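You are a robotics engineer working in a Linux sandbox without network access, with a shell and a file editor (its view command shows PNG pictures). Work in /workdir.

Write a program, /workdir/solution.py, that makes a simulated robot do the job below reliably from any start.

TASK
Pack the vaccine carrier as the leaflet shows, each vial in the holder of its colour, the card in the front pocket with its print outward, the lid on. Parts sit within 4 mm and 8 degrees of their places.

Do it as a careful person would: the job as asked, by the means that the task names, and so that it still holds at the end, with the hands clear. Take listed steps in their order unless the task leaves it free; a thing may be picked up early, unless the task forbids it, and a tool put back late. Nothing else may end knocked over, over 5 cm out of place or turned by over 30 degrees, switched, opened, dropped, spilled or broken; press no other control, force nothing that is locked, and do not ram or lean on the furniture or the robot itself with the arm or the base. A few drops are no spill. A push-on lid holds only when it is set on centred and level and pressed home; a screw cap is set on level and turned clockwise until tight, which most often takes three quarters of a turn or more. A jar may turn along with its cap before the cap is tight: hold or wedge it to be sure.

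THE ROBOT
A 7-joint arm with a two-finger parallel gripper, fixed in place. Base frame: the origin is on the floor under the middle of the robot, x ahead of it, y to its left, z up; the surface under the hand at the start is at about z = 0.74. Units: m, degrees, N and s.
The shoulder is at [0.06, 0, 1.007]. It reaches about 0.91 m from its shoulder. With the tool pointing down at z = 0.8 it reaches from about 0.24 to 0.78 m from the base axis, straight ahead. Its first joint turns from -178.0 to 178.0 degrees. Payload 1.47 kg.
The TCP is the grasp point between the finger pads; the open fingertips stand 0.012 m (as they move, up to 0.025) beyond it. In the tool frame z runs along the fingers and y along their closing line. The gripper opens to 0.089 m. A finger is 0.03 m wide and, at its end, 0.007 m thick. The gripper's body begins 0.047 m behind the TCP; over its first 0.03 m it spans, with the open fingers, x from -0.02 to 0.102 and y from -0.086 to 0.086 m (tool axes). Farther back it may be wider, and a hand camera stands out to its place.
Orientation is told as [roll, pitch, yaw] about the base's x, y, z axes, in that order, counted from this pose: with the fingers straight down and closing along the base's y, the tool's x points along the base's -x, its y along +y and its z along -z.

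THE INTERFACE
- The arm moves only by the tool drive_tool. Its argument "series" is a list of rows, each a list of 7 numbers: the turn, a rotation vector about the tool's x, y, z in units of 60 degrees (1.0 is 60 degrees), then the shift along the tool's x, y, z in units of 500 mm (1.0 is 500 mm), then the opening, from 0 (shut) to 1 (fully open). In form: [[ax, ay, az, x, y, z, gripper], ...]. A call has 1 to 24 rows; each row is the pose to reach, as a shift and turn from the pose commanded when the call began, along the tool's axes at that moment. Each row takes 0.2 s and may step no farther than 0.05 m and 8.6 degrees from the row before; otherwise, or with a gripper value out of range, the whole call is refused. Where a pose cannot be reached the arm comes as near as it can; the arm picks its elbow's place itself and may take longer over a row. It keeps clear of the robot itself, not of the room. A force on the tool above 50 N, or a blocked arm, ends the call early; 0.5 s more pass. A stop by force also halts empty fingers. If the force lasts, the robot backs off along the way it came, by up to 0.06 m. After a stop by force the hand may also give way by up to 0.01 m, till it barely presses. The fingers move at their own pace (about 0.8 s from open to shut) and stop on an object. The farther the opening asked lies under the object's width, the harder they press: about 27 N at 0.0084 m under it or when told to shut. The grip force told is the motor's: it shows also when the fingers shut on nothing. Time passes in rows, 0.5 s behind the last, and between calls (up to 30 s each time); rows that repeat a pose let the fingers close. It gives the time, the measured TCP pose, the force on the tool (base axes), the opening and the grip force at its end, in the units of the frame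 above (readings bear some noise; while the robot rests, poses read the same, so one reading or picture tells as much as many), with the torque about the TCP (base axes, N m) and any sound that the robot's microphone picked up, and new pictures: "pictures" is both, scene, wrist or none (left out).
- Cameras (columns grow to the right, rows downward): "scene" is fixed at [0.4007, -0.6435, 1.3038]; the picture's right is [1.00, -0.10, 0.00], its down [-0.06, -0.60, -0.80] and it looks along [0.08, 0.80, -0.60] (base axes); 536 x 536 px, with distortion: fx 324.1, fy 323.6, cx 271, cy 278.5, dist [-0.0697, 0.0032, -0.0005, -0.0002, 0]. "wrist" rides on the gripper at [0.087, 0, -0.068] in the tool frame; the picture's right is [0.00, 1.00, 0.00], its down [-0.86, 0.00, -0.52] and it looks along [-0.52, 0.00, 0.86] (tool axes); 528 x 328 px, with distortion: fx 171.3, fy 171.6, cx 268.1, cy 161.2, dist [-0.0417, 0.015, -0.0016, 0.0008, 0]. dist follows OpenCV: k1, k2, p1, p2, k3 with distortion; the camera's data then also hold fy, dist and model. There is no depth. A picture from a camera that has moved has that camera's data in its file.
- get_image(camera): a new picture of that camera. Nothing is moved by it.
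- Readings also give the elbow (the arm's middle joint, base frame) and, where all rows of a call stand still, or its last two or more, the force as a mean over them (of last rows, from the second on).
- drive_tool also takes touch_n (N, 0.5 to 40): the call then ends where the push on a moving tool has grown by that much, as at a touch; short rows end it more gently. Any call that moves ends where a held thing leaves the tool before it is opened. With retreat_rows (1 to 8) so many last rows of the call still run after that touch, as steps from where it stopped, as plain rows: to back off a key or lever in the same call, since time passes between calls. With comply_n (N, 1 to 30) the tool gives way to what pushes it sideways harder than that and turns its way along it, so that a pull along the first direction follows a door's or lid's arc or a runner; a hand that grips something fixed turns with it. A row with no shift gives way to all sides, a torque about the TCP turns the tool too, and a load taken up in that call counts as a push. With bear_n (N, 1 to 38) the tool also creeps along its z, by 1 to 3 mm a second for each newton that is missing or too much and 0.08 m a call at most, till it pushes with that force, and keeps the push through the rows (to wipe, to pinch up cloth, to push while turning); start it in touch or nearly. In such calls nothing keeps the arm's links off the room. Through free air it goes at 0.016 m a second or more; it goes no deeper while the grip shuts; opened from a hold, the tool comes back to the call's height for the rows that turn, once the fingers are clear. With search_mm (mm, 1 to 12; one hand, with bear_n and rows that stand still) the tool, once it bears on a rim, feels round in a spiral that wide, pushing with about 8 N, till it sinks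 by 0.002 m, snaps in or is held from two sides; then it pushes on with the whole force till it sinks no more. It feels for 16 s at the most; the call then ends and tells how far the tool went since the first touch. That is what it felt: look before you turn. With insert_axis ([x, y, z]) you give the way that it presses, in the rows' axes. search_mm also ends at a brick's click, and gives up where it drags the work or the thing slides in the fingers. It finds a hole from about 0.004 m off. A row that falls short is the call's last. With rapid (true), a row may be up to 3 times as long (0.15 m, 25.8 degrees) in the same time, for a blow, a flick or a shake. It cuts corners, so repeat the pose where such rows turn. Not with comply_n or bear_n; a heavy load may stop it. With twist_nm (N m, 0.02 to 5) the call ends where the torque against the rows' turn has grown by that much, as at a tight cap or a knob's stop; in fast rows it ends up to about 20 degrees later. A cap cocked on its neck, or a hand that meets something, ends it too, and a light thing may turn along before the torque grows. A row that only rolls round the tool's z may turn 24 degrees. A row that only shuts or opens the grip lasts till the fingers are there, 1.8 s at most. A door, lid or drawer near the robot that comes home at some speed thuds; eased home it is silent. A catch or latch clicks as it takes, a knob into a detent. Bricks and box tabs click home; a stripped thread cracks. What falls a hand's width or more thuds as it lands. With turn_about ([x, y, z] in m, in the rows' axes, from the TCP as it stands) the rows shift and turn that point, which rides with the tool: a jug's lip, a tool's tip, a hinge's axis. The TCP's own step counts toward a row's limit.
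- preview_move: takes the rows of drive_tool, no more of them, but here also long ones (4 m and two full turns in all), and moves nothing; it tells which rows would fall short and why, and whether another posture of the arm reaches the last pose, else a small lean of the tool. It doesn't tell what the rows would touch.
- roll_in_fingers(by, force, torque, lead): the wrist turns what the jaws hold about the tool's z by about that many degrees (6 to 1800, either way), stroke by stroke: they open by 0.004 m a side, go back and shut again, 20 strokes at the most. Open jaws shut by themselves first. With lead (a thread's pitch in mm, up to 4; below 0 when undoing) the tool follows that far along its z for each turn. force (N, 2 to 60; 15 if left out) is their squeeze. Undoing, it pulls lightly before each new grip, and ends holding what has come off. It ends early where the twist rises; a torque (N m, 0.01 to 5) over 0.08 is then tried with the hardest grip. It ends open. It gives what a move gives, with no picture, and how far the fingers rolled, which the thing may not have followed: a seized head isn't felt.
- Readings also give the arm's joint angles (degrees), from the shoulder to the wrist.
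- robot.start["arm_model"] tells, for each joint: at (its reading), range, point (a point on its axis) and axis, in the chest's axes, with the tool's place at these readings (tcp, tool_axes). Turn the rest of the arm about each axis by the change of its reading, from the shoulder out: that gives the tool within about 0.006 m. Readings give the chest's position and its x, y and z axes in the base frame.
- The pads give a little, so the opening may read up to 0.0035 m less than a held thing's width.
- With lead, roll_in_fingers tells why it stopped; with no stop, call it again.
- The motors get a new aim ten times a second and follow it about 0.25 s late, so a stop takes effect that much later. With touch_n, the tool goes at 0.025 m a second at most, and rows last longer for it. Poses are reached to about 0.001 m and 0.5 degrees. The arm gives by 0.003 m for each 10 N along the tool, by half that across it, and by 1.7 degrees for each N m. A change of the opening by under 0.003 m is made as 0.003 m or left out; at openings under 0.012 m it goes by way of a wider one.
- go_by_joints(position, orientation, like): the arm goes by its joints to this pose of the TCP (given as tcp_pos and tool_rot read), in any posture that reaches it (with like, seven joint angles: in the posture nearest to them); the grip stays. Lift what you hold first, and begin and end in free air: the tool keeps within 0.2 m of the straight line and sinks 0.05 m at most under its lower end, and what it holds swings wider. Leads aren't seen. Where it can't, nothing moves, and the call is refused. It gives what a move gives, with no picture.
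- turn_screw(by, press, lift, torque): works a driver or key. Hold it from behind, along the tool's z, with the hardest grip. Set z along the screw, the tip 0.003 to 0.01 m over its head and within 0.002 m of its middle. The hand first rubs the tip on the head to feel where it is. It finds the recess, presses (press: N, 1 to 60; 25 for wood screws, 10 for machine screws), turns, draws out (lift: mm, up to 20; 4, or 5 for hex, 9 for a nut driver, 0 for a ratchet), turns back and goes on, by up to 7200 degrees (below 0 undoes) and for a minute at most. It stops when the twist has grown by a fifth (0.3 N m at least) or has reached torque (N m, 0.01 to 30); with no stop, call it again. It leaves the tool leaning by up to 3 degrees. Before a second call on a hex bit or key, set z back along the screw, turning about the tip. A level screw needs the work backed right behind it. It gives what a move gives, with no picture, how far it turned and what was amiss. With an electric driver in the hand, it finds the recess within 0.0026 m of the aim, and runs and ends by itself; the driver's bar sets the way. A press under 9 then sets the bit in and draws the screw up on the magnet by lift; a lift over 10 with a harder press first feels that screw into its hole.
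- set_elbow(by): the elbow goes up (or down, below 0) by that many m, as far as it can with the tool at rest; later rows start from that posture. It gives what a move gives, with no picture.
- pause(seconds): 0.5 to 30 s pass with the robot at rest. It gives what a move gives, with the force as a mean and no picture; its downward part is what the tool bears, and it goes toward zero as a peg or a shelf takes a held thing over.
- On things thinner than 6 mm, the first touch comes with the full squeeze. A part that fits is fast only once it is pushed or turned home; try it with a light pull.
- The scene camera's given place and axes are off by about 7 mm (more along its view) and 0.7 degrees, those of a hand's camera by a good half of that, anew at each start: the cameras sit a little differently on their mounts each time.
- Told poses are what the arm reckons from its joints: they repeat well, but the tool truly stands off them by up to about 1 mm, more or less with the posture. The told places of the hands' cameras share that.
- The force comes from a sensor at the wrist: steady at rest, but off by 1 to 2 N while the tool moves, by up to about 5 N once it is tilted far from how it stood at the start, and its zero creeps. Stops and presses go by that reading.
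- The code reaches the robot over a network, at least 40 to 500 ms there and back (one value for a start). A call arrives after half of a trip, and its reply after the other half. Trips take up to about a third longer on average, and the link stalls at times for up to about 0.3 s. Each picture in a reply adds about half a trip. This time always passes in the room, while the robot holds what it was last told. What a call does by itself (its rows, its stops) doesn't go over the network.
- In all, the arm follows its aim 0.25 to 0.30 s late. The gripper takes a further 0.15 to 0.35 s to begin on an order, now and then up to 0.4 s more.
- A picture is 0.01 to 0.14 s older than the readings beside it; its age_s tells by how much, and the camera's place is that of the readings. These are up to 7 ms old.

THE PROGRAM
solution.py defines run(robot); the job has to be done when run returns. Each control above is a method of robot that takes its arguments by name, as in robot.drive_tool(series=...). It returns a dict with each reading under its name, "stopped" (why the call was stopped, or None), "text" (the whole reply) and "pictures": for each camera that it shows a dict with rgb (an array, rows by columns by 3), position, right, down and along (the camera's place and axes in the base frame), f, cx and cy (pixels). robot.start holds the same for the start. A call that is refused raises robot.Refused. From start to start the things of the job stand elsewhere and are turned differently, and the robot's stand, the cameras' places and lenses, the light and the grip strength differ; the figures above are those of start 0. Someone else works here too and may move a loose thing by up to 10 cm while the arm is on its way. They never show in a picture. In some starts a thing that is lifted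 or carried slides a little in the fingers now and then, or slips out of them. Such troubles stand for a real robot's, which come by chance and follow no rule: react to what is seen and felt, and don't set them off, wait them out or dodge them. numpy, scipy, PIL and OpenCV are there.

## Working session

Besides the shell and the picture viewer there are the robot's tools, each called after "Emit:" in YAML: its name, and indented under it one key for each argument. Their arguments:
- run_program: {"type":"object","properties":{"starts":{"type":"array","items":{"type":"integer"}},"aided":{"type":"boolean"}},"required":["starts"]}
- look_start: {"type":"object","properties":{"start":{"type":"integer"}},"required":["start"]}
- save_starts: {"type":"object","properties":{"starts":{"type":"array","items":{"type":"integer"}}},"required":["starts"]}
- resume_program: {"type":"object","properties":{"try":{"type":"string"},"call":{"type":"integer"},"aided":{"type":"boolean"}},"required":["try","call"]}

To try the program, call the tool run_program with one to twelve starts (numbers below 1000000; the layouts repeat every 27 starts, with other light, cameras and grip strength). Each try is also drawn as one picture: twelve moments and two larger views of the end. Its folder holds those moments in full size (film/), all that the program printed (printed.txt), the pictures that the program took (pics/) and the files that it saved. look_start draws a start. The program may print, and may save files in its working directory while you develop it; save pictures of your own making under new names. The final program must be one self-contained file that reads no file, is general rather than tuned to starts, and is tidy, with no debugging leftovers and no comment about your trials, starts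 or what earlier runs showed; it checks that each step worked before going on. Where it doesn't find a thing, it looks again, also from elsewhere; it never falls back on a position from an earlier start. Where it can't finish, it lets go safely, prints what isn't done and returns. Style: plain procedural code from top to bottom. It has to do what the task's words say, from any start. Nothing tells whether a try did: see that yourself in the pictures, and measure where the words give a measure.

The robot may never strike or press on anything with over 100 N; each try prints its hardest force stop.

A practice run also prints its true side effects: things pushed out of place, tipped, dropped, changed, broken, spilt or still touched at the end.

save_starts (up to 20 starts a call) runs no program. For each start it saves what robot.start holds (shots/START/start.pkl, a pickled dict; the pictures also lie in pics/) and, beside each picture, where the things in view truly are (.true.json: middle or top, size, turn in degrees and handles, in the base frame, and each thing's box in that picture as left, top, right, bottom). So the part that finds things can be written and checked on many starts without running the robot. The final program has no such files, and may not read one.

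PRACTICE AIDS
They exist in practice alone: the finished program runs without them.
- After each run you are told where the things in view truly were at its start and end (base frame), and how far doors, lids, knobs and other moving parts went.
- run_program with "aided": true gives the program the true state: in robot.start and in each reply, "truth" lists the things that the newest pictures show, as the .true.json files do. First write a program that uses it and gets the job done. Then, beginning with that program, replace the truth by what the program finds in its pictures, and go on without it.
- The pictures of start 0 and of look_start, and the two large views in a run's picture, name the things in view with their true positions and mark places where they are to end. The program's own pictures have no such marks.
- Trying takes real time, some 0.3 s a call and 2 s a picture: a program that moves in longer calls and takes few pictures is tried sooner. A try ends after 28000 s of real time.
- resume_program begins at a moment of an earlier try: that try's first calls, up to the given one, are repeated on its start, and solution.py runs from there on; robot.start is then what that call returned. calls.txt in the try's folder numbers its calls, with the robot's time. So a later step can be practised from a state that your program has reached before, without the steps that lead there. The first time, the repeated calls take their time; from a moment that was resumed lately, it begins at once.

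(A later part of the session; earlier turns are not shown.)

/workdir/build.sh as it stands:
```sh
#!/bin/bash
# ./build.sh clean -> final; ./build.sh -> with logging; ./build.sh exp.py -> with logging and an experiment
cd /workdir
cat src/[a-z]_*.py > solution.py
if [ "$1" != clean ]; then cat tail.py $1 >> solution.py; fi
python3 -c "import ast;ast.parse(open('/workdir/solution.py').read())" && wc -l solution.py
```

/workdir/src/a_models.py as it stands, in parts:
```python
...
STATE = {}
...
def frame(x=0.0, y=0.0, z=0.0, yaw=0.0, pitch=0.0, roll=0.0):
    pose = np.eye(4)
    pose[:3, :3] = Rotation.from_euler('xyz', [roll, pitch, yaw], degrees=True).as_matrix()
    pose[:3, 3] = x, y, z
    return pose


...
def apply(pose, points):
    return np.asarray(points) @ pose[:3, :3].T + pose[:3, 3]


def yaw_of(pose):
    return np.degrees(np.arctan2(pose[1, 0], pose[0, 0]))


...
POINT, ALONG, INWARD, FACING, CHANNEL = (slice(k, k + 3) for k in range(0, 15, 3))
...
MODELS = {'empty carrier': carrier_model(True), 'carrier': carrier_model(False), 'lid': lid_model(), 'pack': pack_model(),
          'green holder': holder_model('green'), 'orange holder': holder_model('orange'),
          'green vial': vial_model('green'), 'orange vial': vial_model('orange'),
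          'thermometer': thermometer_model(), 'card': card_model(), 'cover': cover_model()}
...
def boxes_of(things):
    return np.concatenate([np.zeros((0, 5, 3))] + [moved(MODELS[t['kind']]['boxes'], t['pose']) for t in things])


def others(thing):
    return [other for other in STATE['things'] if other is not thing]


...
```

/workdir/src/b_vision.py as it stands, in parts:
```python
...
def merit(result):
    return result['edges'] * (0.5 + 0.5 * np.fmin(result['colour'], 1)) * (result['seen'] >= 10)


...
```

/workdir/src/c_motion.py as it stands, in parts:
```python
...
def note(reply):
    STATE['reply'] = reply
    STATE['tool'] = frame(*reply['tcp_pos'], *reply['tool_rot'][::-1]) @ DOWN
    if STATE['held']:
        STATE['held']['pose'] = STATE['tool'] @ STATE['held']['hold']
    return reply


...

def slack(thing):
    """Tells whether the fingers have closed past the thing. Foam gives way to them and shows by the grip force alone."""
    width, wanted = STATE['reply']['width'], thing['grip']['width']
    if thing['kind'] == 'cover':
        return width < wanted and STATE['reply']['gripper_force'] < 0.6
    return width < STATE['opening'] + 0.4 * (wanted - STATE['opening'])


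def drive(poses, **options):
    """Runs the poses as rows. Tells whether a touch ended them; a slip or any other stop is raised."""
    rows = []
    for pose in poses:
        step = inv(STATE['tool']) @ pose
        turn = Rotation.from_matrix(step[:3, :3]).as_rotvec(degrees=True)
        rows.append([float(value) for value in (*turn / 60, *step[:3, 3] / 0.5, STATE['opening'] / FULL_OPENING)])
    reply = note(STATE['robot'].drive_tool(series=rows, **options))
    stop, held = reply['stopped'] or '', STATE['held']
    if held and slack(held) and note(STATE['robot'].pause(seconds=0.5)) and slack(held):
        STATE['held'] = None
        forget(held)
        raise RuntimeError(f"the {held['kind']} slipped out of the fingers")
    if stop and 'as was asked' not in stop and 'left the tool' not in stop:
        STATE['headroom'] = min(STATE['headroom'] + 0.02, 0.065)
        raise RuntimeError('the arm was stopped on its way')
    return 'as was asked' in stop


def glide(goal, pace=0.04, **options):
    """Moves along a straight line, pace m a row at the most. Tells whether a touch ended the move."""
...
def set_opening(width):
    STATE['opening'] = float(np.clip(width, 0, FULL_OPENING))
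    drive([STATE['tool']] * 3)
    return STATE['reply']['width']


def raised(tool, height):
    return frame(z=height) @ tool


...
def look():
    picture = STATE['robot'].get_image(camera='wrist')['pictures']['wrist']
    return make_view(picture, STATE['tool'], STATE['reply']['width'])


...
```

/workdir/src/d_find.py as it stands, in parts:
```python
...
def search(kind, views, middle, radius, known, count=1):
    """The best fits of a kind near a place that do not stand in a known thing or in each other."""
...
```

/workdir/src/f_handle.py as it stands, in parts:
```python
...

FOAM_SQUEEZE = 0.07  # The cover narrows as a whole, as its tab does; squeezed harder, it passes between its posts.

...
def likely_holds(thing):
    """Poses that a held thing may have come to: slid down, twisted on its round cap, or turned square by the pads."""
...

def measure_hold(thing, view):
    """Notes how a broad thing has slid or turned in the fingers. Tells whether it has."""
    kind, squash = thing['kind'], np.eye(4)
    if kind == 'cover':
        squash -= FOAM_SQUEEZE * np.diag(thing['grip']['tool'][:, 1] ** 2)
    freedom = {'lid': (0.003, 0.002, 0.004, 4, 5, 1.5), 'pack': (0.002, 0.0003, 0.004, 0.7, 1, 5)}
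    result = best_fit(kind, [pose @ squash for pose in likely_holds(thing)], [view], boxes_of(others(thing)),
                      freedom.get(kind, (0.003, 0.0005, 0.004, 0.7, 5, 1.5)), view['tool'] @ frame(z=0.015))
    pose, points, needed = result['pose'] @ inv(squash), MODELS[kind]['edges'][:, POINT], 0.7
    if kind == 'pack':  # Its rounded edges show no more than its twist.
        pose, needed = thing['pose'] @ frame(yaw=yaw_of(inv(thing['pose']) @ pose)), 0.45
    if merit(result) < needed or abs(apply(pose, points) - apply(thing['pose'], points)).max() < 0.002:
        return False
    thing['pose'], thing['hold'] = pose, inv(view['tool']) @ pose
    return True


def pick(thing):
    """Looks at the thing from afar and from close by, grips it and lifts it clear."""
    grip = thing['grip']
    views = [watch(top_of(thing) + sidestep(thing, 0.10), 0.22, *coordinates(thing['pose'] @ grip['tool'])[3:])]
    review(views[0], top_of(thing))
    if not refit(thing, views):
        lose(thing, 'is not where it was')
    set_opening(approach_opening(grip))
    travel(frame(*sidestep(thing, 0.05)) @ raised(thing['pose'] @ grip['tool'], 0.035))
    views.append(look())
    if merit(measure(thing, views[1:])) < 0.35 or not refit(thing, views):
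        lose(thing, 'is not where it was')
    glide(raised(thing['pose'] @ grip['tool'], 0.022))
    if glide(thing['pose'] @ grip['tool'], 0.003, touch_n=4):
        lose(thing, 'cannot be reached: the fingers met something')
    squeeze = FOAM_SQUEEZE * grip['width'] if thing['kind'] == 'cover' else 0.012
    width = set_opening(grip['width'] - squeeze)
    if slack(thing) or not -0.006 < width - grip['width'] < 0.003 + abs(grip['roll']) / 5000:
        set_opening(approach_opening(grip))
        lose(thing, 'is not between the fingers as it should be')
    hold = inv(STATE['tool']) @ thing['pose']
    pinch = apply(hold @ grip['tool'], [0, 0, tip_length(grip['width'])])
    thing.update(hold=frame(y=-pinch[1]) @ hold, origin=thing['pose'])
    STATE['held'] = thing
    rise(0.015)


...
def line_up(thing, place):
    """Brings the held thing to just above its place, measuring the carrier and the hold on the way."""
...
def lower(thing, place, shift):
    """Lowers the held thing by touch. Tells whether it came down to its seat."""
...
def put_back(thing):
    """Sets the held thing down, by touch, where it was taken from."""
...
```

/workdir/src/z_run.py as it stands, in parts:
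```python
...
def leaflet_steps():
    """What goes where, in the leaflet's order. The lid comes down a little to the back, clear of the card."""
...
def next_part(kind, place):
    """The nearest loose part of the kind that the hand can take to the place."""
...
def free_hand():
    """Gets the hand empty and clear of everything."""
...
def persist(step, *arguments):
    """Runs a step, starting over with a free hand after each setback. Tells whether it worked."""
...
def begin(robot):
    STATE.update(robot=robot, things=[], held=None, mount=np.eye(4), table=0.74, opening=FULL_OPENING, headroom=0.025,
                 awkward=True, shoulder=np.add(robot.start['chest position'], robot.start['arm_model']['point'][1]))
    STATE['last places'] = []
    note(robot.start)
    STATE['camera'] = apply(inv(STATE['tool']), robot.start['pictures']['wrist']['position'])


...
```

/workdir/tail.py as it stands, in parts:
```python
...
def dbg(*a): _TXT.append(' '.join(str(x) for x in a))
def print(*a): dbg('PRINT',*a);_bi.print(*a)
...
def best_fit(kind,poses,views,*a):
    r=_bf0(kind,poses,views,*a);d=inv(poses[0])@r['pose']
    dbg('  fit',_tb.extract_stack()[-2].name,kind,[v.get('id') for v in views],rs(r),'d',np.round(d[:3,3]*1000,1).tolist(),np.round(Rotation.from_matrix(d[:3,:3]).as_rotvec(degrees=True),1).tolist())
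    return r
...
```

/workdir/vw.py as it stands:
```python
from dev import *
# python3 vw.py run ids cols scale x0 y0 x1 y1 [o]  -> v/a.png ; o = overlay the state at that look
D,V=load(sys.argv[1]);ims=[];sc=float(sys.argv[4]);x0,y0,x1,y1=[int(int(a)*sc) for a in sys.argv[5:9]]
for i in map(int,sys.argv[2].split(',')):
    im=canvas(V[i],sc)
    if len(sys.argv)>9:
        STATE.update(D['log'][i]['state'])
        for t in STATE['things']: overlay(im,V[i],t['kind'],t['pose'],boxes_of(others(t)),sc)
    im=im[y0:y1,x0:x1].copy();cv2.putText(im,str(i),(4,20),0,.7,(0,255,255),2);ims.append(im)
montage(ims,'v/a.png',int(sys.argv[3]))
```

View /workdir/v/a.png

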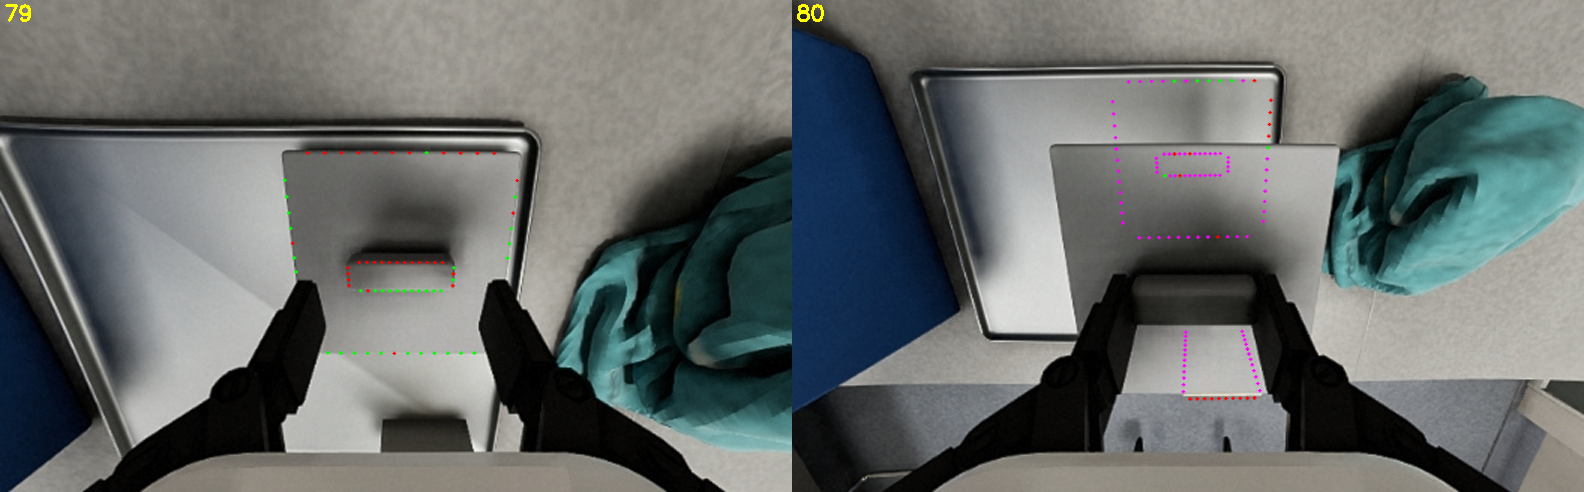

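```bash
cd /workdir && python3 vw.py 019_start10 13,14,15,16,17,18 3 1 0 0 528 328
```

```text
(no output)
```

View /workdir/v/a.png

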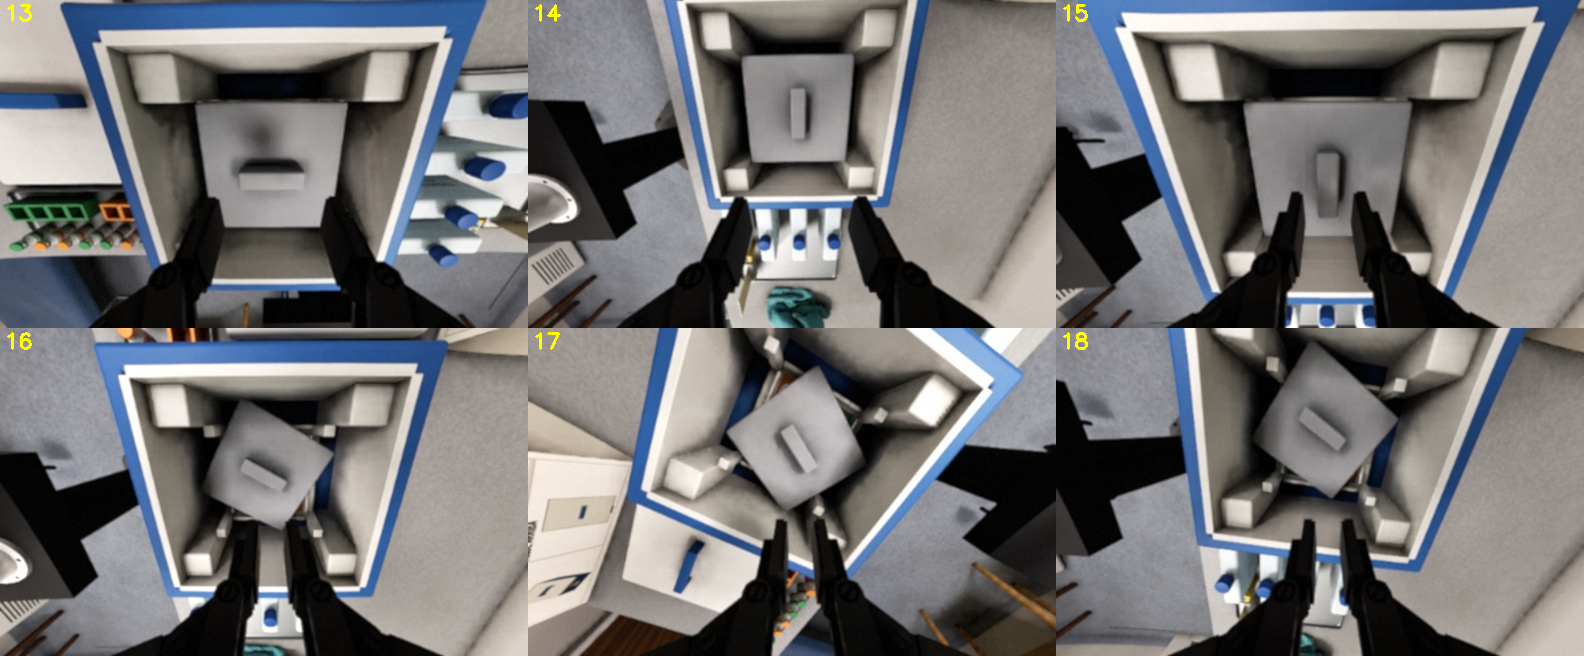

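```bash
cd /workdir && python3 - <<'E'
def sub(f,a,b):
    s=open(f).read();assert s.count(a)==1,(f,a,s.count(a));open(f,'w').write(s.replace(a,b))
f='src/c_motion.py'
s=open(f).read();i=s.index('def slack');j=s.index('def drive')
open(f,'w').write(s[:i]+'''def slipped(thing):
    """Tells whether the thing has left the fingers. Foam gives way to them, so a weak grip on it is checked by eye."""
    if thing['kind'] == 'cover':
        return STATE['reply']['gripper_force'] < 0.6 and merit(fit_held(thing, look())) < 0.4
    return STATE['reply']['width'] < STATE['opening'] + 0.4 * (thing['grip']['width'] - STATE['opening'])


'''+s[j:])
sub(f,"if held and slack(held) and note(STATE['robot'].pause(seconds=0.5)) and slack(held):","if held and slipped(held):")
sub(f,'''    drive([STATE['tool']] * 3)
    return''','''    for _ in range(3):
        drive([STATE['tool']] * 3)
        if not STATE['reply']['stopped']:
            break
    return''')
f='src/f_handle.py'
s=open(f).read();i=s.index('def measure_hold');j=s.index('def pick')
open(f,'w').write(s[:i]+'''def fit_held(thing, view):
    """Fits a held thing to a picture; it can slide and turn along the pads, but hardly across them."""
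    kind, squash = thing['kind'], np.eye(4)
    if kind == 'cover':
        squash -= FOAM_SQUEEZE * np.diag(thing['grip']['tool'][:, 1] ** 2)
    freedom = {'lid': (0.003, 0.002, 0.004, 4, 5, 1.5), 'pack': (0.002, 0.0003, 0.004, 0.7, 1, 5)}
    result = best_fit(kind, [pose @ squash for pose in likely_holds(thing)], [view], boxes_of(others(thing)),
                      freedom.get(kind, (0.003, 0.0005, 0.004, 0.7, 5, 1.5)), view['tool'] @ frame(z=0.015))
    return dict(result, pose=result['pose'] @ inv(squash))


def measure_hold(thing, view):
    """Notes how a broad thing has slid or turned in the fingers. Tells whether it has."""
    result = fit_held(thing, view)
    pose, points, needed = result['pose'], MODELS[thing['kind']]['edges'][:, POINT], 0.7
    if thing['kind'] == 'pack':  # Its rounded edges show no more than its twist.
        pose, needed = thing['pose'] @ frame(yaw=yaw_of(inv(thing['pose']) @ pose)), 0.45
    if merit(result) < needed or abs(apply(pose, points) - apply(thing['pose'], points)).max() < 0.002:
        return False
    thing['pose'], thing['hold'] = pose, inv(view['tool']) @ pose
    return True


'''+s[j:])
sub(f,"if slack(thing) or not -0.006 <","if not -0.006 <")
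E
cat > exp4.py <<'E'
def named(kind): return next(t for t in STATE['things'] if t['kind']==kind)
def experiment(robot):
    global FOAM_SQUEEZE
    begin(robot);persist(find_carrier);persist(survey)
    kind,place=leaflet_steps()[-3];pl=dict(place,base=STATE['carrier'])
    for k in range(8):
        FOAM_SQUEEZE=(.06,.075)[k%2]
        try:
            free_hand();dbg('TRY',FOAM_SQUEEZE);t=next_part(kind,pl);pick(t);fit_held(t,look());line_up(t,pl);lower(t,pl,(0,0));put_back(t)
            glide(raised(STATE['tool'],.03));t2=dict(t,pose=STATE['tool']@t['hold']);dbg('empty',merit(fit_held(t2,look())))
        except RuntimeError as e: print('failed',FOAM_SQUEEZE,e)
    FOAM_SQUEEZE=.06
    print(persist(pack,kind,place))
E
./build.sh exp4.py
```

```text
1262 solution.py
```

Emit:
run_program:
  starts: [9,10,6]
  aided: true

```text
start 9: the program ran to its end; ended at 607 s after 300 calls; force stops 0; side effects: none; picture: runs/020_start9/film.png
truly, at the start (base frame, m): vaccine carrier middle [0.678, 0.049, 0.814], turned -87.0 degrees; coolant pack middle [0.572, -0.185, 0.799], turned -90.0 degrees; coolant pack middle [0.634, -0.185, 0.799], turned -90.0 degrees; coolant pack middle [0.696, -0.185, 0.799], turned -90.0 degrees; coolant pack middle [0.758, -0.185, 0.799], turned -90.0 degrees; green vial holder middle [0.584, 0.437, 0.758], turned -92.0 degrees; green-capped vial middle [0.531, 0.491, 0.767], turned -122.0 degrees; green-capped vial middle [0.527, 0.38, 0.767], turned -97.0 degrees; green-capped vial middle [0.526, 0.343, 0.767], turned -72.0 degrees; green-capped vial middle [0.523, 0.269, 0.767], turned -47.0 degrees; orange vial holder middle [0.579, 0.281, 0.758], turned -92.0 degrees; orange-capped vial middle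 [0.53, 0.454, 0.767], turned -122.0 degrees; orange-capped vial middle [0.529, 0.417, 0.767], turned -97.0 degrees; orange-capped vial middle [0.525, 0.306, 0.767], turned -72.0 degrees; orange-capped vial middle [0.522, 0.232, 0.767], turned -47.0 degrees; carrier thermometer middle [0.613, -0.305, 0.769], turned -90.0 degrees
truly, at the end (base frame, m): vaccine carrier middle [0.678, 0.049, 0.814], turned -87.0 degrees; coolant pack middle [0.572, -0.185, 0.799], turned -90.0 degrees; coolant pack middle [0.634, -0.185, 0.799], turned -90.0 degrees; coolant pack middle [0.696, -0.185, 0.799], turned -90.0 degrees; coolant pack middle [0.758, -0.185, 0.799], turned -90.0 degrees; green vial holder middle [0.584, 0.437, 0.758], turned -92.0 degrees; green-capped vial middle [0.531, 0.491, 0.767], turned -122.0 degrees; green-capped vial middle [0.527, 0.38, 0.767], turned -97.0 degrees; green-capped vial middle [0.526, 0.343, 0.767], turned -72.0 degrees; green-capped vial middle [0.523, 0.269, 0.767], turned -47.0 degrees; orange vial holder middle [0.579, 0.281, 0.758], turned -92.0 degrees; orange-capped vial middle [0.53, 0.454, 0.767], turned -122.0 degrees; orange-capped vial middle [0.529, 0.417, 0.767], turned -97.0 degrees; orange-capped vial middle [0.525, 0.306, 0.767], turned -72.0 degrees; orange-capped vial middle [0.522, 0.232, 0.767], turned -47.0 degrees; carrier thermometer middle [0.613, -0.305, 0.769], turned -90.0 degrees
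failed 0.06 the cover is not between the fingers as it should be
True
END cpu 10 time 606.7 calls 300 pics 59

start 10: the program ran to its end; ended at 640 s after 328 calls; force stops 0; side effects: none; picture: runs/020_start10/film.png
truly, at the start (base frame, m): vaccine carrier middle [0.644, 0.189, 0.814], turned -90.0 degrees; coolant pack middle [0.522, -0.035, 0.799], turned -90.0 degrees; coolant pack middle [0.584, -0.035, 0.799], turned -90.0 degrees; coolant pack middle [0.646, -0.035, 0.799], turned -90.0 degrees; coolant pack middle [0.708, -0.035, 0.799], turned -90.0 degrees; green vial holder middle [0.542, 0.571, 0.758], turned -90.0 degrees; green-capped vial middle [0.487, 0.623, 0.767], turned -120.0 degrees; green-capped vial middle [0.487, 0.512, 0.767], turned -95.0 degrees; green-capped vial middle [0.486, 0.475, 0.767], turned -70.0 degrees; green-capped vial middle [0.486, 0.401, 0.767], turned -45.0 degrees; orange vial holder middle [0.541, 0.415, 0.758], turned -90.0 degrees; orange-capped vial middle [0.487, 0.586, 0.767], turned -120.0 degrees; orange-capped vial middle [0.487, 0.549, 0.767], turned -95.0 degrees; orange-capped vial middle [0.486, 0.438, 0.767], turned -70.0 degrees; orange-capped vial middle [0.485, 0.364, 0.767], turned -45.0 degrees; carrier thermometer middle [0.511, -0.135, 0.769], turned 170.0 degrees
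truly, at the end (base frame, m): vaccine carrier middle [0.644, 0.189, 0.814], turned -90.0 degrees; coolant pack middle [0.522, -0.035, 0.799], turned -90.0 degrees; coolant pack middle [0.584, -0.035, 0.799], turned -90.0 degrees; coolant pack middle [0.646, -0.035, 0.799], turned -90.0 degrees; coolant pack middle [0.708, -0.035, 0.799], turned -90.0 degrees; green vial holder middle [0.542, 0.571, 0.758], turned -90.0 degrees; green-capped vial middle [0.487, 0.623, 0.767], turned -120.0 degrees; green-capped vial middle [0.487, 0.512, 0.767], turned -95.0 degrees; green-capped vial middle [0.486, 0.475, 0.767], turned -70.0 degrees; green-capped vial middle [0.486, 0.401, 0.767], turned -45.0 degrees; orange vial holder middle [0.541, 0.415, 0.758], turned -90.0 degrees; orange-capped vial middle [0.487, 0.586, 0.767], turned -120.0 degrees; orange-capped vial middle [0.487, 0.549, 0.767], turned -95.0 degrees; orange-capped vial middle [0.486, 0.438, 0.767], turned -70.0 degrees; orange-capped vial middle [0.485, 0.364, 0.767], turned -45.0 degrees; carrier thermometer middle [0.511, -0.135, 0.769], turned 170.0 degrees
failed 0.075 the cover is not between the fingers as it should be
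True
END cpu 12 time 639.3 calls 328 pics 66

start 6: the program ran to its end; ended at 681 s after 315 calls; force stops 0; side effects: none; picture: runs/020_start6/film.png
truly, at the start (base frame, m): vaccine carrier middle [0.607, 0.241, 0.814], turned -91.0 degrees; coolant pack middle [0.472, 0.015, 0.799], turned -90.0 degrees; coolant pack middle [0.534, 0.015, 0.799], turned -90.0 degrees; coolant pack middle [0.596, 0.015, 0.799], turned -90.0 degrees; coolant pack middle [0.658, 0.015, 0.799], turned -90.0 degrees; green vial holder middle [0.482, 0.638, 0.758], turned -90.0 degrees; green-capped vial middle [0.427, 0.69, 0.767], turned -120.0 degrees; green-capped vial middle [0.427, 0.579, 0.767], turned -95.0 degrees; green-capped vial middle [0.427, 0.542, 0.767], turned -70.0 degrees; green-capped vial middle [0.427, 0.468, 0.767], turned -45.0 degrees; orange vial holder middle [0.482, 0.482, 0.758], turned -90.0 degrees; orange-capped vial middle [0.427, 0.653, 0.767], turned -120.0 degrees; orange-capped vial middle [0.427, 0.616, 0.767], turned -95.0 degrees; orange-capped vial middle [0.427, 0.505, 0.767], turned -70.0 degrees; orange-capped vial middle [0.427, 0.431, 0.767], turned -45.0 degrees; carrier thermometer middle [0.524, -0.107, 0.769], turned 77.0 degrees
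truly, at the end (base frame, m): vaccine carrier middle [0.607, 0.241, 0.814], turned -91.0 degrees; coolant pack middle [0.472, 0.015, 0.799], turned -90.0 degrees; coolant pack middle [0.534, 0.015, 0.799], turned -90.0 degrees; coolant pack middle [0.596, 0.015, 0.799], turned -90.0 degrees; coolant pack middle [0.658, 0.015, 0.799], turned -90.0 degrees; green vial holder middle [0.482, 0.638, 0.758], turned -90.0 degrees; green-capped vial middle [0.427, 0.69, 0.767], turned -120.0 degrees; green-capped vial middle [0.427, 0.579, 0.767], turned -95.0 degrees; green-capped vial middle [0.427, 0.542, 0.767], turned -70.0 degrees; green-capped vial middle [0.427, 0.468, 0.767], turned -45.0 degrees; orange vial holder middle [0.482, 0.482, 0.758], turned -90.0 degrees; orange-capped vial middle [0.427, 0.653, 0.767], turned -120.0 degrees; orange-capped vial middle [0.427, 0.616, 0.767], turned -95.0 degrees; orange-capped vial middle [0.427, 0.505, 0.767], turned -70.0 degrees; orange-capped vial middle [0.427, 0.431, 0.767], turned -45.0 degrees; carrier thermometer middle [0.524, -0.107, 0.769], turned 77.0 degrees
True
END cpu 11 time 680.7 calls 315 pics 63
```

```bash
cd /workdir && for s in 9 10 6; do echo == $s; python3 - <<E
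import re
out=[]
for l in open('runs/020_start$s/dbg.txt'):
    if l.startswith('TRY'): out.append('\n'+l.strip())
    elif 'left the tool' in l: out.append('KICK(w %s)'%l.split()[-1])
    elif l.startswith('PICKED'): out.append('w'+l.split()[2])
    elif 'foam w' in l: out.append(l.split()[-1])
    elif 'fit fit_held' in l: m=re.search(r' e(\S+) c(\S+) n(\d+) d (.*)',l);out.append('[e%s %s]'%(m[1],m[4].replace(', ',',')))
    elif l.startswith(('empty','PRINT','SEATED')): out.append(l.strip()[:60])
    elif 'fit seated' in l: out.append(l.strip()[-70:])
print(' '.join(out))
E
done
```

```text
== 9

TRY 0.06 1.5 w0.0555 [e0.90 [-0.1,-0.2,-0.9] [-0.1,0.7,-0.3]] 1.5 1.6 [e0.73 [-0.1,-0.3,-0.5] [-0.2,0.3,-0.1]] 1.4 1.0 1.0 0.9 1.4 1.0 1.0 0.6 1.1 3.5 [e0.50 [0.2,0.9,1.2] [-0.9,0.1,0.1]] empty 0.40625 
TRY 0.075 KICK(w 0.0584) KICK(w 0.0572) KICK(w 0.058) 0.9 w0.0555 [e0.97 [1.7,-0.4,-0.7] [-0.3,0.6,0.1]] 1.6 1.1 [e0.95 [1.5,-0.6,-0.7] [-0.3,0.6,0.1]] 0.6 1.0 1.1 1.1 1.2 1.3 1.1 1.3 0.9 1.9 [e0.50 [0.1,1.6,-0.7] [0.1,-0.4,-0.4]] empty 0.4375 
TRY 0.06 KICK(w 0.0572) PRINT failed 0.06 the cover is not between the fingers as it 
TRY 0.075 KICK(w 0.0572) 1.0 w0.0548 [e0.95 [0.4,-0.5,-1.0] [0.1,1.0,-0.2]] 1.0 1.3 [e0.88 [0.7,-0.7,-0.8] [-0.3,1.0,-0.1]] 1.2 1.0 1.1 [e0.90 [0.2,-0.0,0.1] [0.2,-0.0,-0.0]] 1.6 2.0 1.2 1.4 1.2 1.7 1.7 1.2 1.5 2.1 [e0.62 [-0.0,1.9,-0.5] [0.4,-1.6,-0.3]] empty 0.5435606060606061 
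TRY 0.06 1.2 w0.0555 [e0.93 [-0.2,-0.7,-0.6] [-0.4,0.8,0.1]] 1.0 0.9 [e0.81 [-0.3,-0.1,-0.1] [-0.0,0.5,-0.0]] 1.2 1.5 1.4 0.7 1.3 1.0 0.6 1.1 1.4 1.8 [e0.47 [-0.5,0.9,-0.3] [-0.3,0.1,-0.2]] empty 0.3816287878787879 
TRY 0.075 KICK(w 0.0643) 1.1 w0.0555 [e0.90 [0.4,-0.4,-0.5] [0.0,0.1,-0.6]] 1.1 1.1 [e0.90 [1.1,-0.4,0.1] [-0.2,0.0,-0.5]] 0.8 1.2 0.9 0.8 0.9 0.6 1.2 1.3 1.2 3.4 [e0.52 [-0.4,0.8,-0.8] [-0.4,-0.0,-0.0]] empty 0.4185606060606061 
TRY 0.06 KICK(w 0.058) 0.9 w0.0564 [e0.95 [0.5,-0.4,-0.3] [-0.0,0.3,-0.3]] 1.1 0.6 [e0.93 [0.9,-0.6,-0.0] [-0.3,0.4,-0.1]] [e0.92 [0.9,-0.6,0.1] [-0.3,0.4,-0.2]] 0.5 1.4 0.8 1.2 1.3 [e0.86 [0.8,-0.7,-0.2] [-0.0,0.1,-0.4]] 0.5 [e0.88 [0.6,-0.5,-0.5] [-0.1,0.4,-0.1]] 0.4 1.2 0.8 KICK(w 0.058) 4.3 4.0 [e0.47 [-0.0,1.3,0.5] [-0.3,0.1,0.8]] empty 0.3816287878787879 
TRY 0.075 KICK(w 0.0564) 1.1 w0.0555 [e0.92 [0.6,-0.3,-0.9] [0.2,0.6,-0.4]] 1.1 0.7 [e0.95 [0.9,-0.6,-0.1] [-0.2,0.5,-0.1]] 1.2 1.3 1.7 1.2 1.3 0.7 1.1 0.8 [e0.98 [1.3,-0.4,0.3] [-0.1,0.4,-0.1]] 0.5 1.8 [e0.48 [0.4,1.1,0.4] [0.0,-2.8,-0.5]] empty 0.3880597014925373 1.2 w0.0552 1.3 1.7 [e0.79 [0.6,0.1,0.1] [-0.0,0.2,-0.0]] 1.4 1.1 1.1 1.3 0.8 0.8404 y2.8 t0.3) e0.96 c1.00 n68 d [0.6, 0.2, -0.0] [0.1, -0.3, -0.0] SEATED cover True PRINT True
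== 10

TRY 0.06 [e0.78 [-0.4,-0.2,-1.2] [-0.1,0.4,-0.0]] 0.5 w0.0559 [e0.76 [-0.4,-0.3,-1.2] [-0.1,0.4,-0.0]] 1.1 1.0 [e0.78 [-0.5,0.0,-0.9] [0.0,1.1,0.1]] 1.1 1.1 1.3 [e0.71 [0.3,-0.4,0.3] [-0.2,0.5,0.3]] 1.0 1.1 0.8 [e0.76 [0.5,0.1,0.4] [0.0,-0.7,-0.1]] 0.5 1.2 1.0 1.4 0.9 1.1 KICK(w 0.0575) 5.7 5.7 [e0.42 [1.1,-0.4,0.1] [-0.6,-0.1,0.3]] empty 0.3446969696969697 
TRY 0.075 KICK(w 0.0589) 1.4 w0.0547 [e0.85 [0.0,-0.0,-1.9] [0.2,0.7,-0.4]] 1.6 1.0 [e0.86 [-0.2,-0.3,-1.5] [-0.4,1.7,0.1]] 1.4 1.4 1.3 [e0.83 [0.4,0.0,-0.0] [0.1,-1.0,-0.1]] 1.3 1.3 1.0 1.3 1.0 0.8 0.9 1.0 0.9 3.6 [e0.48 [-0.6,-0.3,-1.3] [-0.6,-0.7,-1.2]] empty 0.3880597014925373 
TRY 0.06 1.3 w0.0559 [e0.78 [0.1,-0.5,-0.7] [-0.6,0.6,0.6]] 1.0 0.7 [e0.85 [-0.7,-0.0,-1.2] [0.0,1.1,-0.3]] 0.8 1.4 0.6 [e0.83 [0.2,-0.1,0.3] [-0.1,0.5,0.1]] 1.1 1.8 0.7 1.1 1.2 0.8 0.9 1.5 0.9 1.3 [e0.45 [1.3,-1.3,0.5] [0.0,0.2,0.2]] empty 0.3693181818181818 
TRY 0.075 PRINT failed 0.075 the cover is not between the fingers as i 
TRY 0.06 KICK(w 0.0584) 0.9 w0.0564 [e0.88 [1.6,0.1,-0.4] [0.1,0.4,-0.3]] 0.6 1.4 [e0.68 [0.0,-0.1,-0.8] [0.0,1.2,-0.2]] 0.7 [e0.64 [0.5,-0.1,-0.9] [-0.0,0.2,-0.3]] 0.5 1.1 1.0 0.8 1.2 [e0.90 [1.6,0.0,-0.3] [0.2,0.5,-0.3]] 0.4 1.3 0.7 KICK(w 0.058) 4.7 4.2 [e0.31 [2.8,0.5,1.7] [1.1,-0.4,0.1]] empty 0.25466417910447764 
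TRY 0.075 KICK(w 0.0623) 1.0 w0.0552 [e0.90 [0.9,-0.1,-0.5] [0.1,0.5,-0.5]] 1.2 1.4 [e0.88 [-0.3,-0.2,-1.0] [-0.1,1.3,-0.3]] 1.3 1.0 1.6 [e0.85 [-0.1,0.1,-0.0] [-0.0,0.3,-0.0]] 1.0 0.9 0.8 1.0 1.0 1.0 2.1 1.5 1.4 KICK(w 0.0557) 3.1 4.0 [e0.34 [0.8,0.5,-0.1] [1.3,-2.0,-0.6]] empty 0.2789179104477612 
TRY 0.06 1.0 w0.0557 [e0.71 [-0.3,-0.3,-1.0] [-0.1,0.4,0.0]] 1.8 0.7 [e0.83 [-0.3,0.0,-6.3] [-0.2,0.5,0.1]] [e0.80 [0.1,-0.4,-0.0] [-0.4,0.3,0.1]] 0.4 1.2 0.6 [e0.78 [0.0,0.2,-0.2] [0.0,-0.2,0.0]] 1.0 1.5 1.0 0.7 0.9 1.5 1.0 1.4 1.1 KICK(w 0.0564) 3.5 1.1 [e0.39 [0.9,-0.5,0.0] [0.0,-2.2,0.2]] empty 0.32007575757575757 
TRY 0.075 KICK(w 0.0621) KICK(w 0.0589) 1.6 w0.0552 [e0.73 [-0.4,-0.2,-1.9] [0.1,0.5,0.1]] 1.3 1.4 [e0.80 [-0.4,-0.1,-1.7] [-0.2,1.5,0.2]] 1.7 1.0 0.9 [e0.92 [0.1,-0.2,0.0] [-0.1,-0.8,0.0]] 1.1 1.3 1.6 KICK(w 0.0552) 1.6 1.6 2.1 1.8 1.1 1.4 1.3 1.9 [e0.43 [1.6,0.6,1.0] [0.3,-0.7,-0.5]] empty 0.3516791044776119 KICK(w 0.0655) 1.0 w0.0557 0.9 0.9 [e0.75 [-0.6,0.3,-1.9] [0.5,1.7,-1.1]] 1.8 0.9 1.5 [e0.71 [-0.1,-0.3,0.2] [-0.6,0.7,0.8]] 1.5 0.7 1.1 1.0 1.1 0.8404 y0.2 t0.3) e1.00 c1.00 n71 d [-0.2, -0.2, 0.1] [0.1, -0.3, 0.7] SEATED cover True PRINT True
== 6

TRY 0.06 1.5 w0.0559 [e0.93 [0.4,0.3,-0.5] [-0.0,0.8,0.1]] 1.2 1.0 [e0.91 [-0.1,0.5,0.1] [0.3,0.7,-0.1]] 1.1 1.1 [e0.97 [0.2,0.4,0.1] [0.2,0.7,-0.1]] 0.5 [e0.95 [0.4,0.3,-0.4] [0.0,0.6,-0.1]] 0.5 1.2 1.5 0.7 1.1 0.8 2.8 [e0.48 [0.6,-0.2,1.3] [0.1,1.0,-1.0]] empty 0.3939393939393939 
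TRY 0.075 0.9 w0.0547 [e0.86 [0.2,0.2,-1.2] [0.4,0.5,-0.0]] 1.2 0.9 [e0.76 [-0.0,0.2,-0.7] [0.0,0.4,-0.2]] 1.0 1.7 1.4 1.3 1.0 1.6 0.6 1.0 1.6 KICK(w 0.0559) 3.5 4.3 [e0.56 [1.4,1.4,2.7] [0.4,1.1,-0.1]] empty 0.5606060606060606 
TRY 0.06 KICK(w 0.0657) 1.2 w0.0559 [e0.86 [0.4,0.4,-0.9] [0.1,0.8,0.2]] 1.2 1.1 [e0.85 [0.5,0.2,-0.7] [-0.1,0.6,0.0]] 1.3 1.0 0.6 0.9 1.0 1.0 1.0 [e0.95 [0.5,0.0,-0.5] [0.4,1.3,0.0]] 0.4 1.3 KICK(w 0.0566) 3.1 3.9 [e0.58 [1.0,-0.0,2.0] [1.4,0.8,-0.4]] empty 0.47294776119402987 
TRY 0.075 1.2 w0.0547 [e0.68 [-0.2,0.4,-1.1] [-0.1,0.6,0.1]] 1.0 0.6 [e0.88 [0.1,0.3,-1.1] [0.0,0.6,0.1]] 1.6 0.8 0.9 0.6 [e0.98 [0.2,0.4,-0.6] [0.1,0.4,-0.0]] 0.5 1.1 1.4 0.7 2.1 4.0 [e0.45 [1.2,0.8,1.6] [0.5,0.6,0.5]] empty 0.3977272727272727 
TRY 0.06 [e0.73 [-0.2,0.4,-0.6] [-0.2,0.5,0.2]] 0.5 w0.0559 [e0.69 [-0.1,0.4,-0.4] [-0.2,0.4,0.2]] 1.4 0.6 [e0.92 [0.2,-0.0,-0.5] [-0.2,0.7,0.2]] 0.8 0.7 0.6 1.0 0.6 0.8 0.9 [e0.83 [0.2,0.2,-0.2] [0.1,0.8,0.1]] 0.4 [e0.86 [0.2,-0.2,-0.3] [-0.3,0.5,0.2]] 0.4 KICK(w 0.0566) 2.2 3.8 [e0.52 [0.7,0.4,0.4] [0.5,-0.1,-0.0]] empty 0.4829545454545454 
TRY 0.075 1.2 w0.0547 [e0.83 [-0.1,0.3,-0.6] [0.2,0.7,0.1]] 0.8 1.8 [e0.78 [-0.1,0.5,-0.6] [0.2,0.7,0.1]] 0.7 1.3 1.5 0.8 1.5 2.0 1.2 1.4 1.5 KICK(w 0.0547) 1.9 3.0 [e0.55 [1.1,-0.2,0.8] [-0.5,-0.8,-0.2]] empty 0.5113636363636364 
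TRY 0.06 0.7 w0.0555 [e0.92 [0.3,0.3,-0.6] [0.0,0.9,0.4]] 1.2 1.0 [e0.90 [0.8,0.4,-0.8] [0.3,1.0,0.3]] 1.1 1.2 1.5 [e0.93 [-0.5,-0.1,0.2] [-0.2,-0.1,0.0]] 0.8 0.7 1.0 1.4 0.8 1.1 1.0 1.1 0.9 KICK(w 0.0559) 1.5 3.6 [e0.47 [0.2,-0.3,0.6] [0.5,-0.3,-0.2]] empty 0.4403409090909091 
TRY 0.075 KICK(w 0.065) 1.1 w0.0551 [e0.83 [0.1,0.4,-0.7] [-0.0,0.5,0.1]] 1.1 0.9 [e0.90 [0.3,0.2,-0.2] [-0.0,0.5,0.1]] 0.9 1.1 1.5 1.4 0.9 1.2 1.4 1.8 1.2 KICK(w 0.0559) 4.1 3.2 [e0.47 [1.1,0.5,2.0] [0.1,0.5,0.7]] empty 0.4403409090909091 0.7 w0.0559 1.6 1.4 [e0.88 [0.2,0.2,-0.3] [-0.1,0.6,-0.1]] 0.9 1.4 0.9 1.0 [e0.91 [0.4,0.5,-0.8] [-0.1,0.5,-0.1]] 0.4  0.8406 y-1.3 t0.3) e0.97 c1.00 n71 d [0.4, 0.5, 0.0] [0.1, -0.2, 0.2] SEATED cover True PRINT True
```

```bash
cd /workdir && python3 - <<'E'
def sub(f,a,b):
    s=open(f).read();assert s.count(a)==1,(f,a,s.count(a));open(f,'w').write(s.replace(a,b))
sub('src/c_motion.py','''    """Tells whether the thing has left the fingers. Foam gives way to them, so a weak grip on it is checked by eye."""
    if thing['kind'] == 'cover':
        return STATE['reply']['gripper_force'] < 0.6 and merit(fit_held(thing, look())) < 0.4
''','''    """Tells whether the thing has left the fingers. Foam gives way to them and shows by a faint force, and by eye."""
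    if thing['kind'] == 'cover':
        return (STATE['reply']['gripper_force'] < 0.55 and note(STATE['robot'].pause(seconds=0.5))['gripper_force'] < 0.55
                and merit(fit_held(thing, look())) < 0.65)
''')
sub('src/f_handle.py','FOAM_SQUEEZE = 0.07 ','FOAM_SQUEEZE = 0.065 ')
E
./build.sh
```

```text
1250 solution.py
```

Emit:
run_program:
  starts: [9,10,21,13,15,16]
  aided: true

```text
start 9: the program ran to its end; ended at 930 s after 480 calls; force stops 0; side effects: none; picture: runs/021_start9/film.png
truly, at the start (base frame, m): vaccine carrier middle [0.678, 0.049, 0.814], turned -87.0 degrees; coolant pack middle [0.572, -0.185, 0.799], turned -90.0 degrees; coolant pack middle [0.634, -0.185, 0.799], turned -90.0 degrees; coolant pack middle [0.696, -0.185, 0.799], turned -90.0 degrees; coolant pack middle [0.758, -0.185, 0.799], turned -90.0 degrees; green vial holder middle [0.584, 0.437, 0.758], turned -92.0 degrees; green-capped vial middle [0.531, 0.491, 0.767], turned -122.0 degrees; green-capped vial middle [0.527, 0.38, 0.767], turned -97.0 degrees; green-capped vial middle [0.526, 0.343, 0.767], turned -72.0 degrees; green-capped vial middle [0.523, 0.269, 0.767], turned -47.0 degrees; orange vial holder middle [0.579, 0.281, 0.758], turned -92.0 degrees; orange-capped vial middle [0.53, 0.454, 0.767], turned -122.0 degrees; orange-capped vial middle [0.529, 0.417, 0.767], turned -97.0 degrees; orange-capped vial middle [0.525, 0.306, 0.767], turned -72.0 degrees; orange-capped vial middle [0.522, 0.232, 0.767], turned -47.0 degrees; carrier thermometer middle [0.613, -0.305, 0.769], turned -90.0 degrees
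truly, at the end (base frame, m): vaccine carrier middle [0.678, 0.049, 0.814], turned -87.0 degrees; record card middle [0.553, 0.042, 0.848], turned -87.0 degrees; carrier lid middle [0.681, 0.049, 0.911], turned -87.0 degrees
The carrier is packed.
END cpu 15 time 930.1 calls 480 pics 93

start 10: the program ran to its end; ended at 931 s after 482 calls; force stops 0; side effects: none; picture: runs/021_start10/film.png
truly, at the start (base frame, m): vaccine carrier middle [0.644, 0.189, 0.814], turned -90.0 degrees; coolant pack middle [0.522, -0.035, 0.799], turned -90.0 degrees; coolant pack middle [0.584, -0.035, 0.799], turned -90.0 degrees; coolant pack middle [0.646, -0.035, 0.799], turned -90.0 degrees; coolant pack middle [0.708, -0.035, 0.799], turned -90.0 degrees; green vial holder middle [0.542, 0.571, 0.758], turned -90.0 degrees; green-capped vial middle [0.487, 0.623, 0.767], turned -120.0 degrees; green-capped vial middle [0.487, 0.512, 0.767], turned -95.0 degrees; green-capped vial middle [0.486, 0.475, 0.767], turned -70.0 degrees; green-capped vial middle [0.486, 0.401, 0.767], turned -45.0 degrees; orange vial holder middle [0.541, 0.415, 0.758], turned -90.0 degrees; orange-capped vial middle [0.487, 0.586, 0.767], turned -120.0 degrees; orange-capped vial middle [0.487, 0.549, 0.767], turned -95.0 degrees; orange-capped vial middle [0.486, 0.438, 0.767], turned -70.0 degrees; orange-capped vial middle [0.485, 0.364, 0.767], turned -45.0 degrees; carrier thermometer middle [0.511, -0.135, 0.769], turned 170.0 degrees
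truly, at the end (base frame, m): vaccine carrier middle [0.644, 0.189, 0.814], turned -90.0 degrees; record card middle [0.519, 0.19, 0.848], turned -90.0 degrees; carrier lid middle [0.647, 0.189, 0.911], turned -90.0 degrees; coolant tray middle [0.615, -0.115, 0.757], turned -90.0 degrees
The carrier is packed.
END cpu 15 time 931.3 calls 482 pics 94

start 21: the program ran to its end; ended at 1019 s after 562 calls; force stops 0; side effects: none; picture: runs/021_start21/film.png
truly, at the start (base frame, m): vaccine carrier middle [0.597, 0.099, 0.814], turned -93.0 degrees; coolant pack middle [0.522, -0.135, 0.799], turned -90.0 degrees; coolant pack middle [0.584, -0.135, 0.799], turned -90.0 degrees; coolant pack middle [0.646, -0.135, 0.799], turned -90.0 degrees; coolant pack middle [0.708, -0.135, 0.799], turned -90.0 degrees; green vial holder middle [0.532, 0.488, 0.758], turned -90.0 degrees; green-capped vial middle [0.477, 0.54, 0.767], turned -120.0 degrees; green-capped vial middle [0.477, 0.429, 0.767], turned -95.0 degrees; green-capped vial middle [0.477, 0.392, 0.767], turned -70.0 degrees; green-capped vial middle [0.477, 0.318, 0.767], turned -45.0 degrees; orange vial holder middle [0.532, 0.332, 0.758], turned -90.0 degrees; orange-capped vial middle [0.477, 0.503, 0.767], turned -120.0 degrees; orange-capped vial middle [0.477, 0.466, 0.767], turned -95.0 degrees; orange-capped vial middle [0.477, 0.355, 0.767], turned -70.0 degrees; orange-capped vial middle [0.477, 0.281, 0.767], turned -45.0 degrees; carrier thermometer middle [0.563, -0.255, 0.769], turned -90.0 degrees
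truly, at the end (base frame, m): vaccine carrier middle [0.597, 0.099, 0.814], turned -93.0 degrees; record card middle [0.472, 0.106, 0.848], turned -93.0 degrees; carrier lid middle [0.6, 0.099, 0.911], turned -93.0 degrees
Setback: the pack slipped out of the fingers.
Setback: the pack does not go into its place.
Setback: the pack is not where it was.
The carrier is packed.
END cpu 17 time 1019.1 calls 561 pics 110

start 13: the program ran to its end; ended at 1124 s after 497 calls; force stops 0; side effects: none; picture: runs/021_start13/film.png
truly, at the start (base frame, m): vaccine carrier middle [0.603, 0.094, 0.814], turned -88.0 degrees; coolant pack middle [0.472, -0.135, 0.799], turned -90.0 degrees; coolant pack middle [0.534, -0.135, 0.799], turned -90.0 degrees; coolant pack middle [0.596, -0.135, 0.799], turned -90.0 degrees; coolant pack middle [0.658, -0.135, 0.799], turned -90.0 degrees; green vial holder middle [0.482, 0.488, 0.758], turned -90.0 degrees; green-capped vial middle [0.427, 0.54, 0.767], turned -120.0 degrees; green-capped vial middle [0.427, 0.429, 0.767], turned -95.0 degrees; green-capped vial middle [0.427, 0.392, 0.767], turned -70.0 degrees; green-capped vial middle [0.427, 0.318, 0.767], turned -45.0 degrees; orange vial holder middle [0.482, 0.332, 0.758], turned -90.0 degrees; orange-capped vial middle [0.427, 0.503, 0.767], turned -120.0 degrees; orange-capped vial middle [0.427, 0.466, 0.767], turned -95.0 degrees; orange-capped vial middle [0.427, 0.355, 0.767], turned -70.0 degrees; orange-capped vial middle [0.427, 0.281, 0.767], turned -45.0 degrees; carrier thermometer middle [0.505, -0.243, 0.769], turned -47.0 degrees
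truly, at the end (base frame, m): vaccine carrier middle [0.602, 0.094, 0.814], turned -88.0 degrees; record card middle [0.478, 0.09, 0.848], turned -88.0 degrees; carrier lid middle [0.605, 0.095, 0.911], turned -88.0 degrees
Setback: the pack slipped out of the fingers.
The carrier is packed.
END cpu 17 time 1124.3 calls 497 pics 98

start 15: the program ran to its end; ended at 1034 s after 487 calls; force stops 0; side effects: none; picture: runs/021_start15/film.png
truly, at the start (base frame, m): vaccine carrier middle [0.595, 0.154, 0.814], turned -87.0 degrees; coolant pack middle [0.472, -0.085, 0.799], turned -90.0 degrees; coolant pack middle [0.534, -0.085, 0.799], turned -90.0 degrees; coolant pack middle [0.596, -0.085, 0.799], turned -90.0 degrees; coolant pack middle [0.658, -0.085, 0.799], turned -90.0 degrees; green vial holder middle [0.487, 0.571, 0.758], turned -91.0 degrees; green-capped vial middle [0.433, 0.624, 0.767], turned -121.0 degrees; green-capped vial middle [0.431, 0.513, 0.767], turned -96.0 degrees; green-capped vial middle [0.431, 0.476, 0.767], turned -71.0 degrees; green-capped vial middle [0.43, 0.402, 0.767], turned -46.0 degrees; orange vial holder middle [0.485, 0.415, 0.758], turned -91.0 degrees; orange-capped vial middle [0.433, 0.587, 0.767], turned -121.0 degrees; orange-capped vial middle [0.432, 0.55, 0.767], turned -96.0 degrees; orange-capped vial middle [0.43, 0.439, 0.767], turned -71.0 degrees; orange-capped vial middle [0.429, 0.365, 0.767], turned -46.0 degrees; carrier thermometer middle [0.513, -0.188, 0.769], turned 159.0 degrees
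truly, at the end (base frame, m): vaccine carrier middle [0.595, 0.154, 0.814], turned -87.0 degrees; record card middle [0.47, 0.149, 0.848], turned -87.0 degrees; carrier lid middle [0.597, 0.155, 0.911], turned -87.0 degrees; coolant tray middle [0.565, -0.165, 0.757], turned -90.0 degrees
Setback: the cover is not where it was.
The carrier is packed.
END cpu 15 time 1034.1 calls 486 pics 97

start 16: the program ran to its end; ended at 896 s after 482 calls; force stops 0; side effects: none; picture: runs/021_start16/film.png
truly, at the start (base frame, m): vaccine carrier middle [0.69, 0.153, 0.814], turned -93.0 degrees; coolant pack middle [0.572, -0.085, 0.799], turned -90.0 degrees; coolant pack middle [0.634, -0.085, 0.799], turned -90.0 degrees; coolant pack middle [0.696, -0.085, 0.799], turned -90.0 degrees; coolant pack middle [0.758, -0.085, 0.799], turned -90.0 degrees; green vial holder middle [0.582, 0.538, 0.758], turned -90.0 degrees; green-capped vial middle [0.527, 0.59, 0.767], turned -120.0 degrees; green-capped vial middle [0.527, 0.479, 0.767], turned -95.0 degrees; green-capped vial middle [0.527, 0.442, 0.767], turned -70.0 degrees; green-capped vial middle [0.527, 0.368, 0.767], turned -45.0 degrees; orange vial holder middle [0.582, 0.382, 0.758], turned -90.0 degrees; orange-capped vial middle [0.527, 0.553, 0.767], turned -120.0 degrees; orange-capped vial middle [0.527, 0.516, 0.767], turned -95.0 degrees; orange-capped vial middle [0.527, 0.405, 0.767], turned -70.0 degrees; orange-capped vial middle [0.527, 0.331, 0.767], turned -45.0 degrees; carrier thermometer middle [0.604, -0.248, 0.769], turned 129.0 degrees
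truly, at the end (base frame, m): vaccine carrier middle [0.69, 0.153, 0.814], turned -93.0 degrees; record card middle [0.565, 0.159, 0.848], turned -93.0 degrees; carrier lid middle [0.693, 0.152, 0.911], turned -93.0 degrees
The carrier is packed.
END cpu 15 time 895.6 calls 482 pics 94
```

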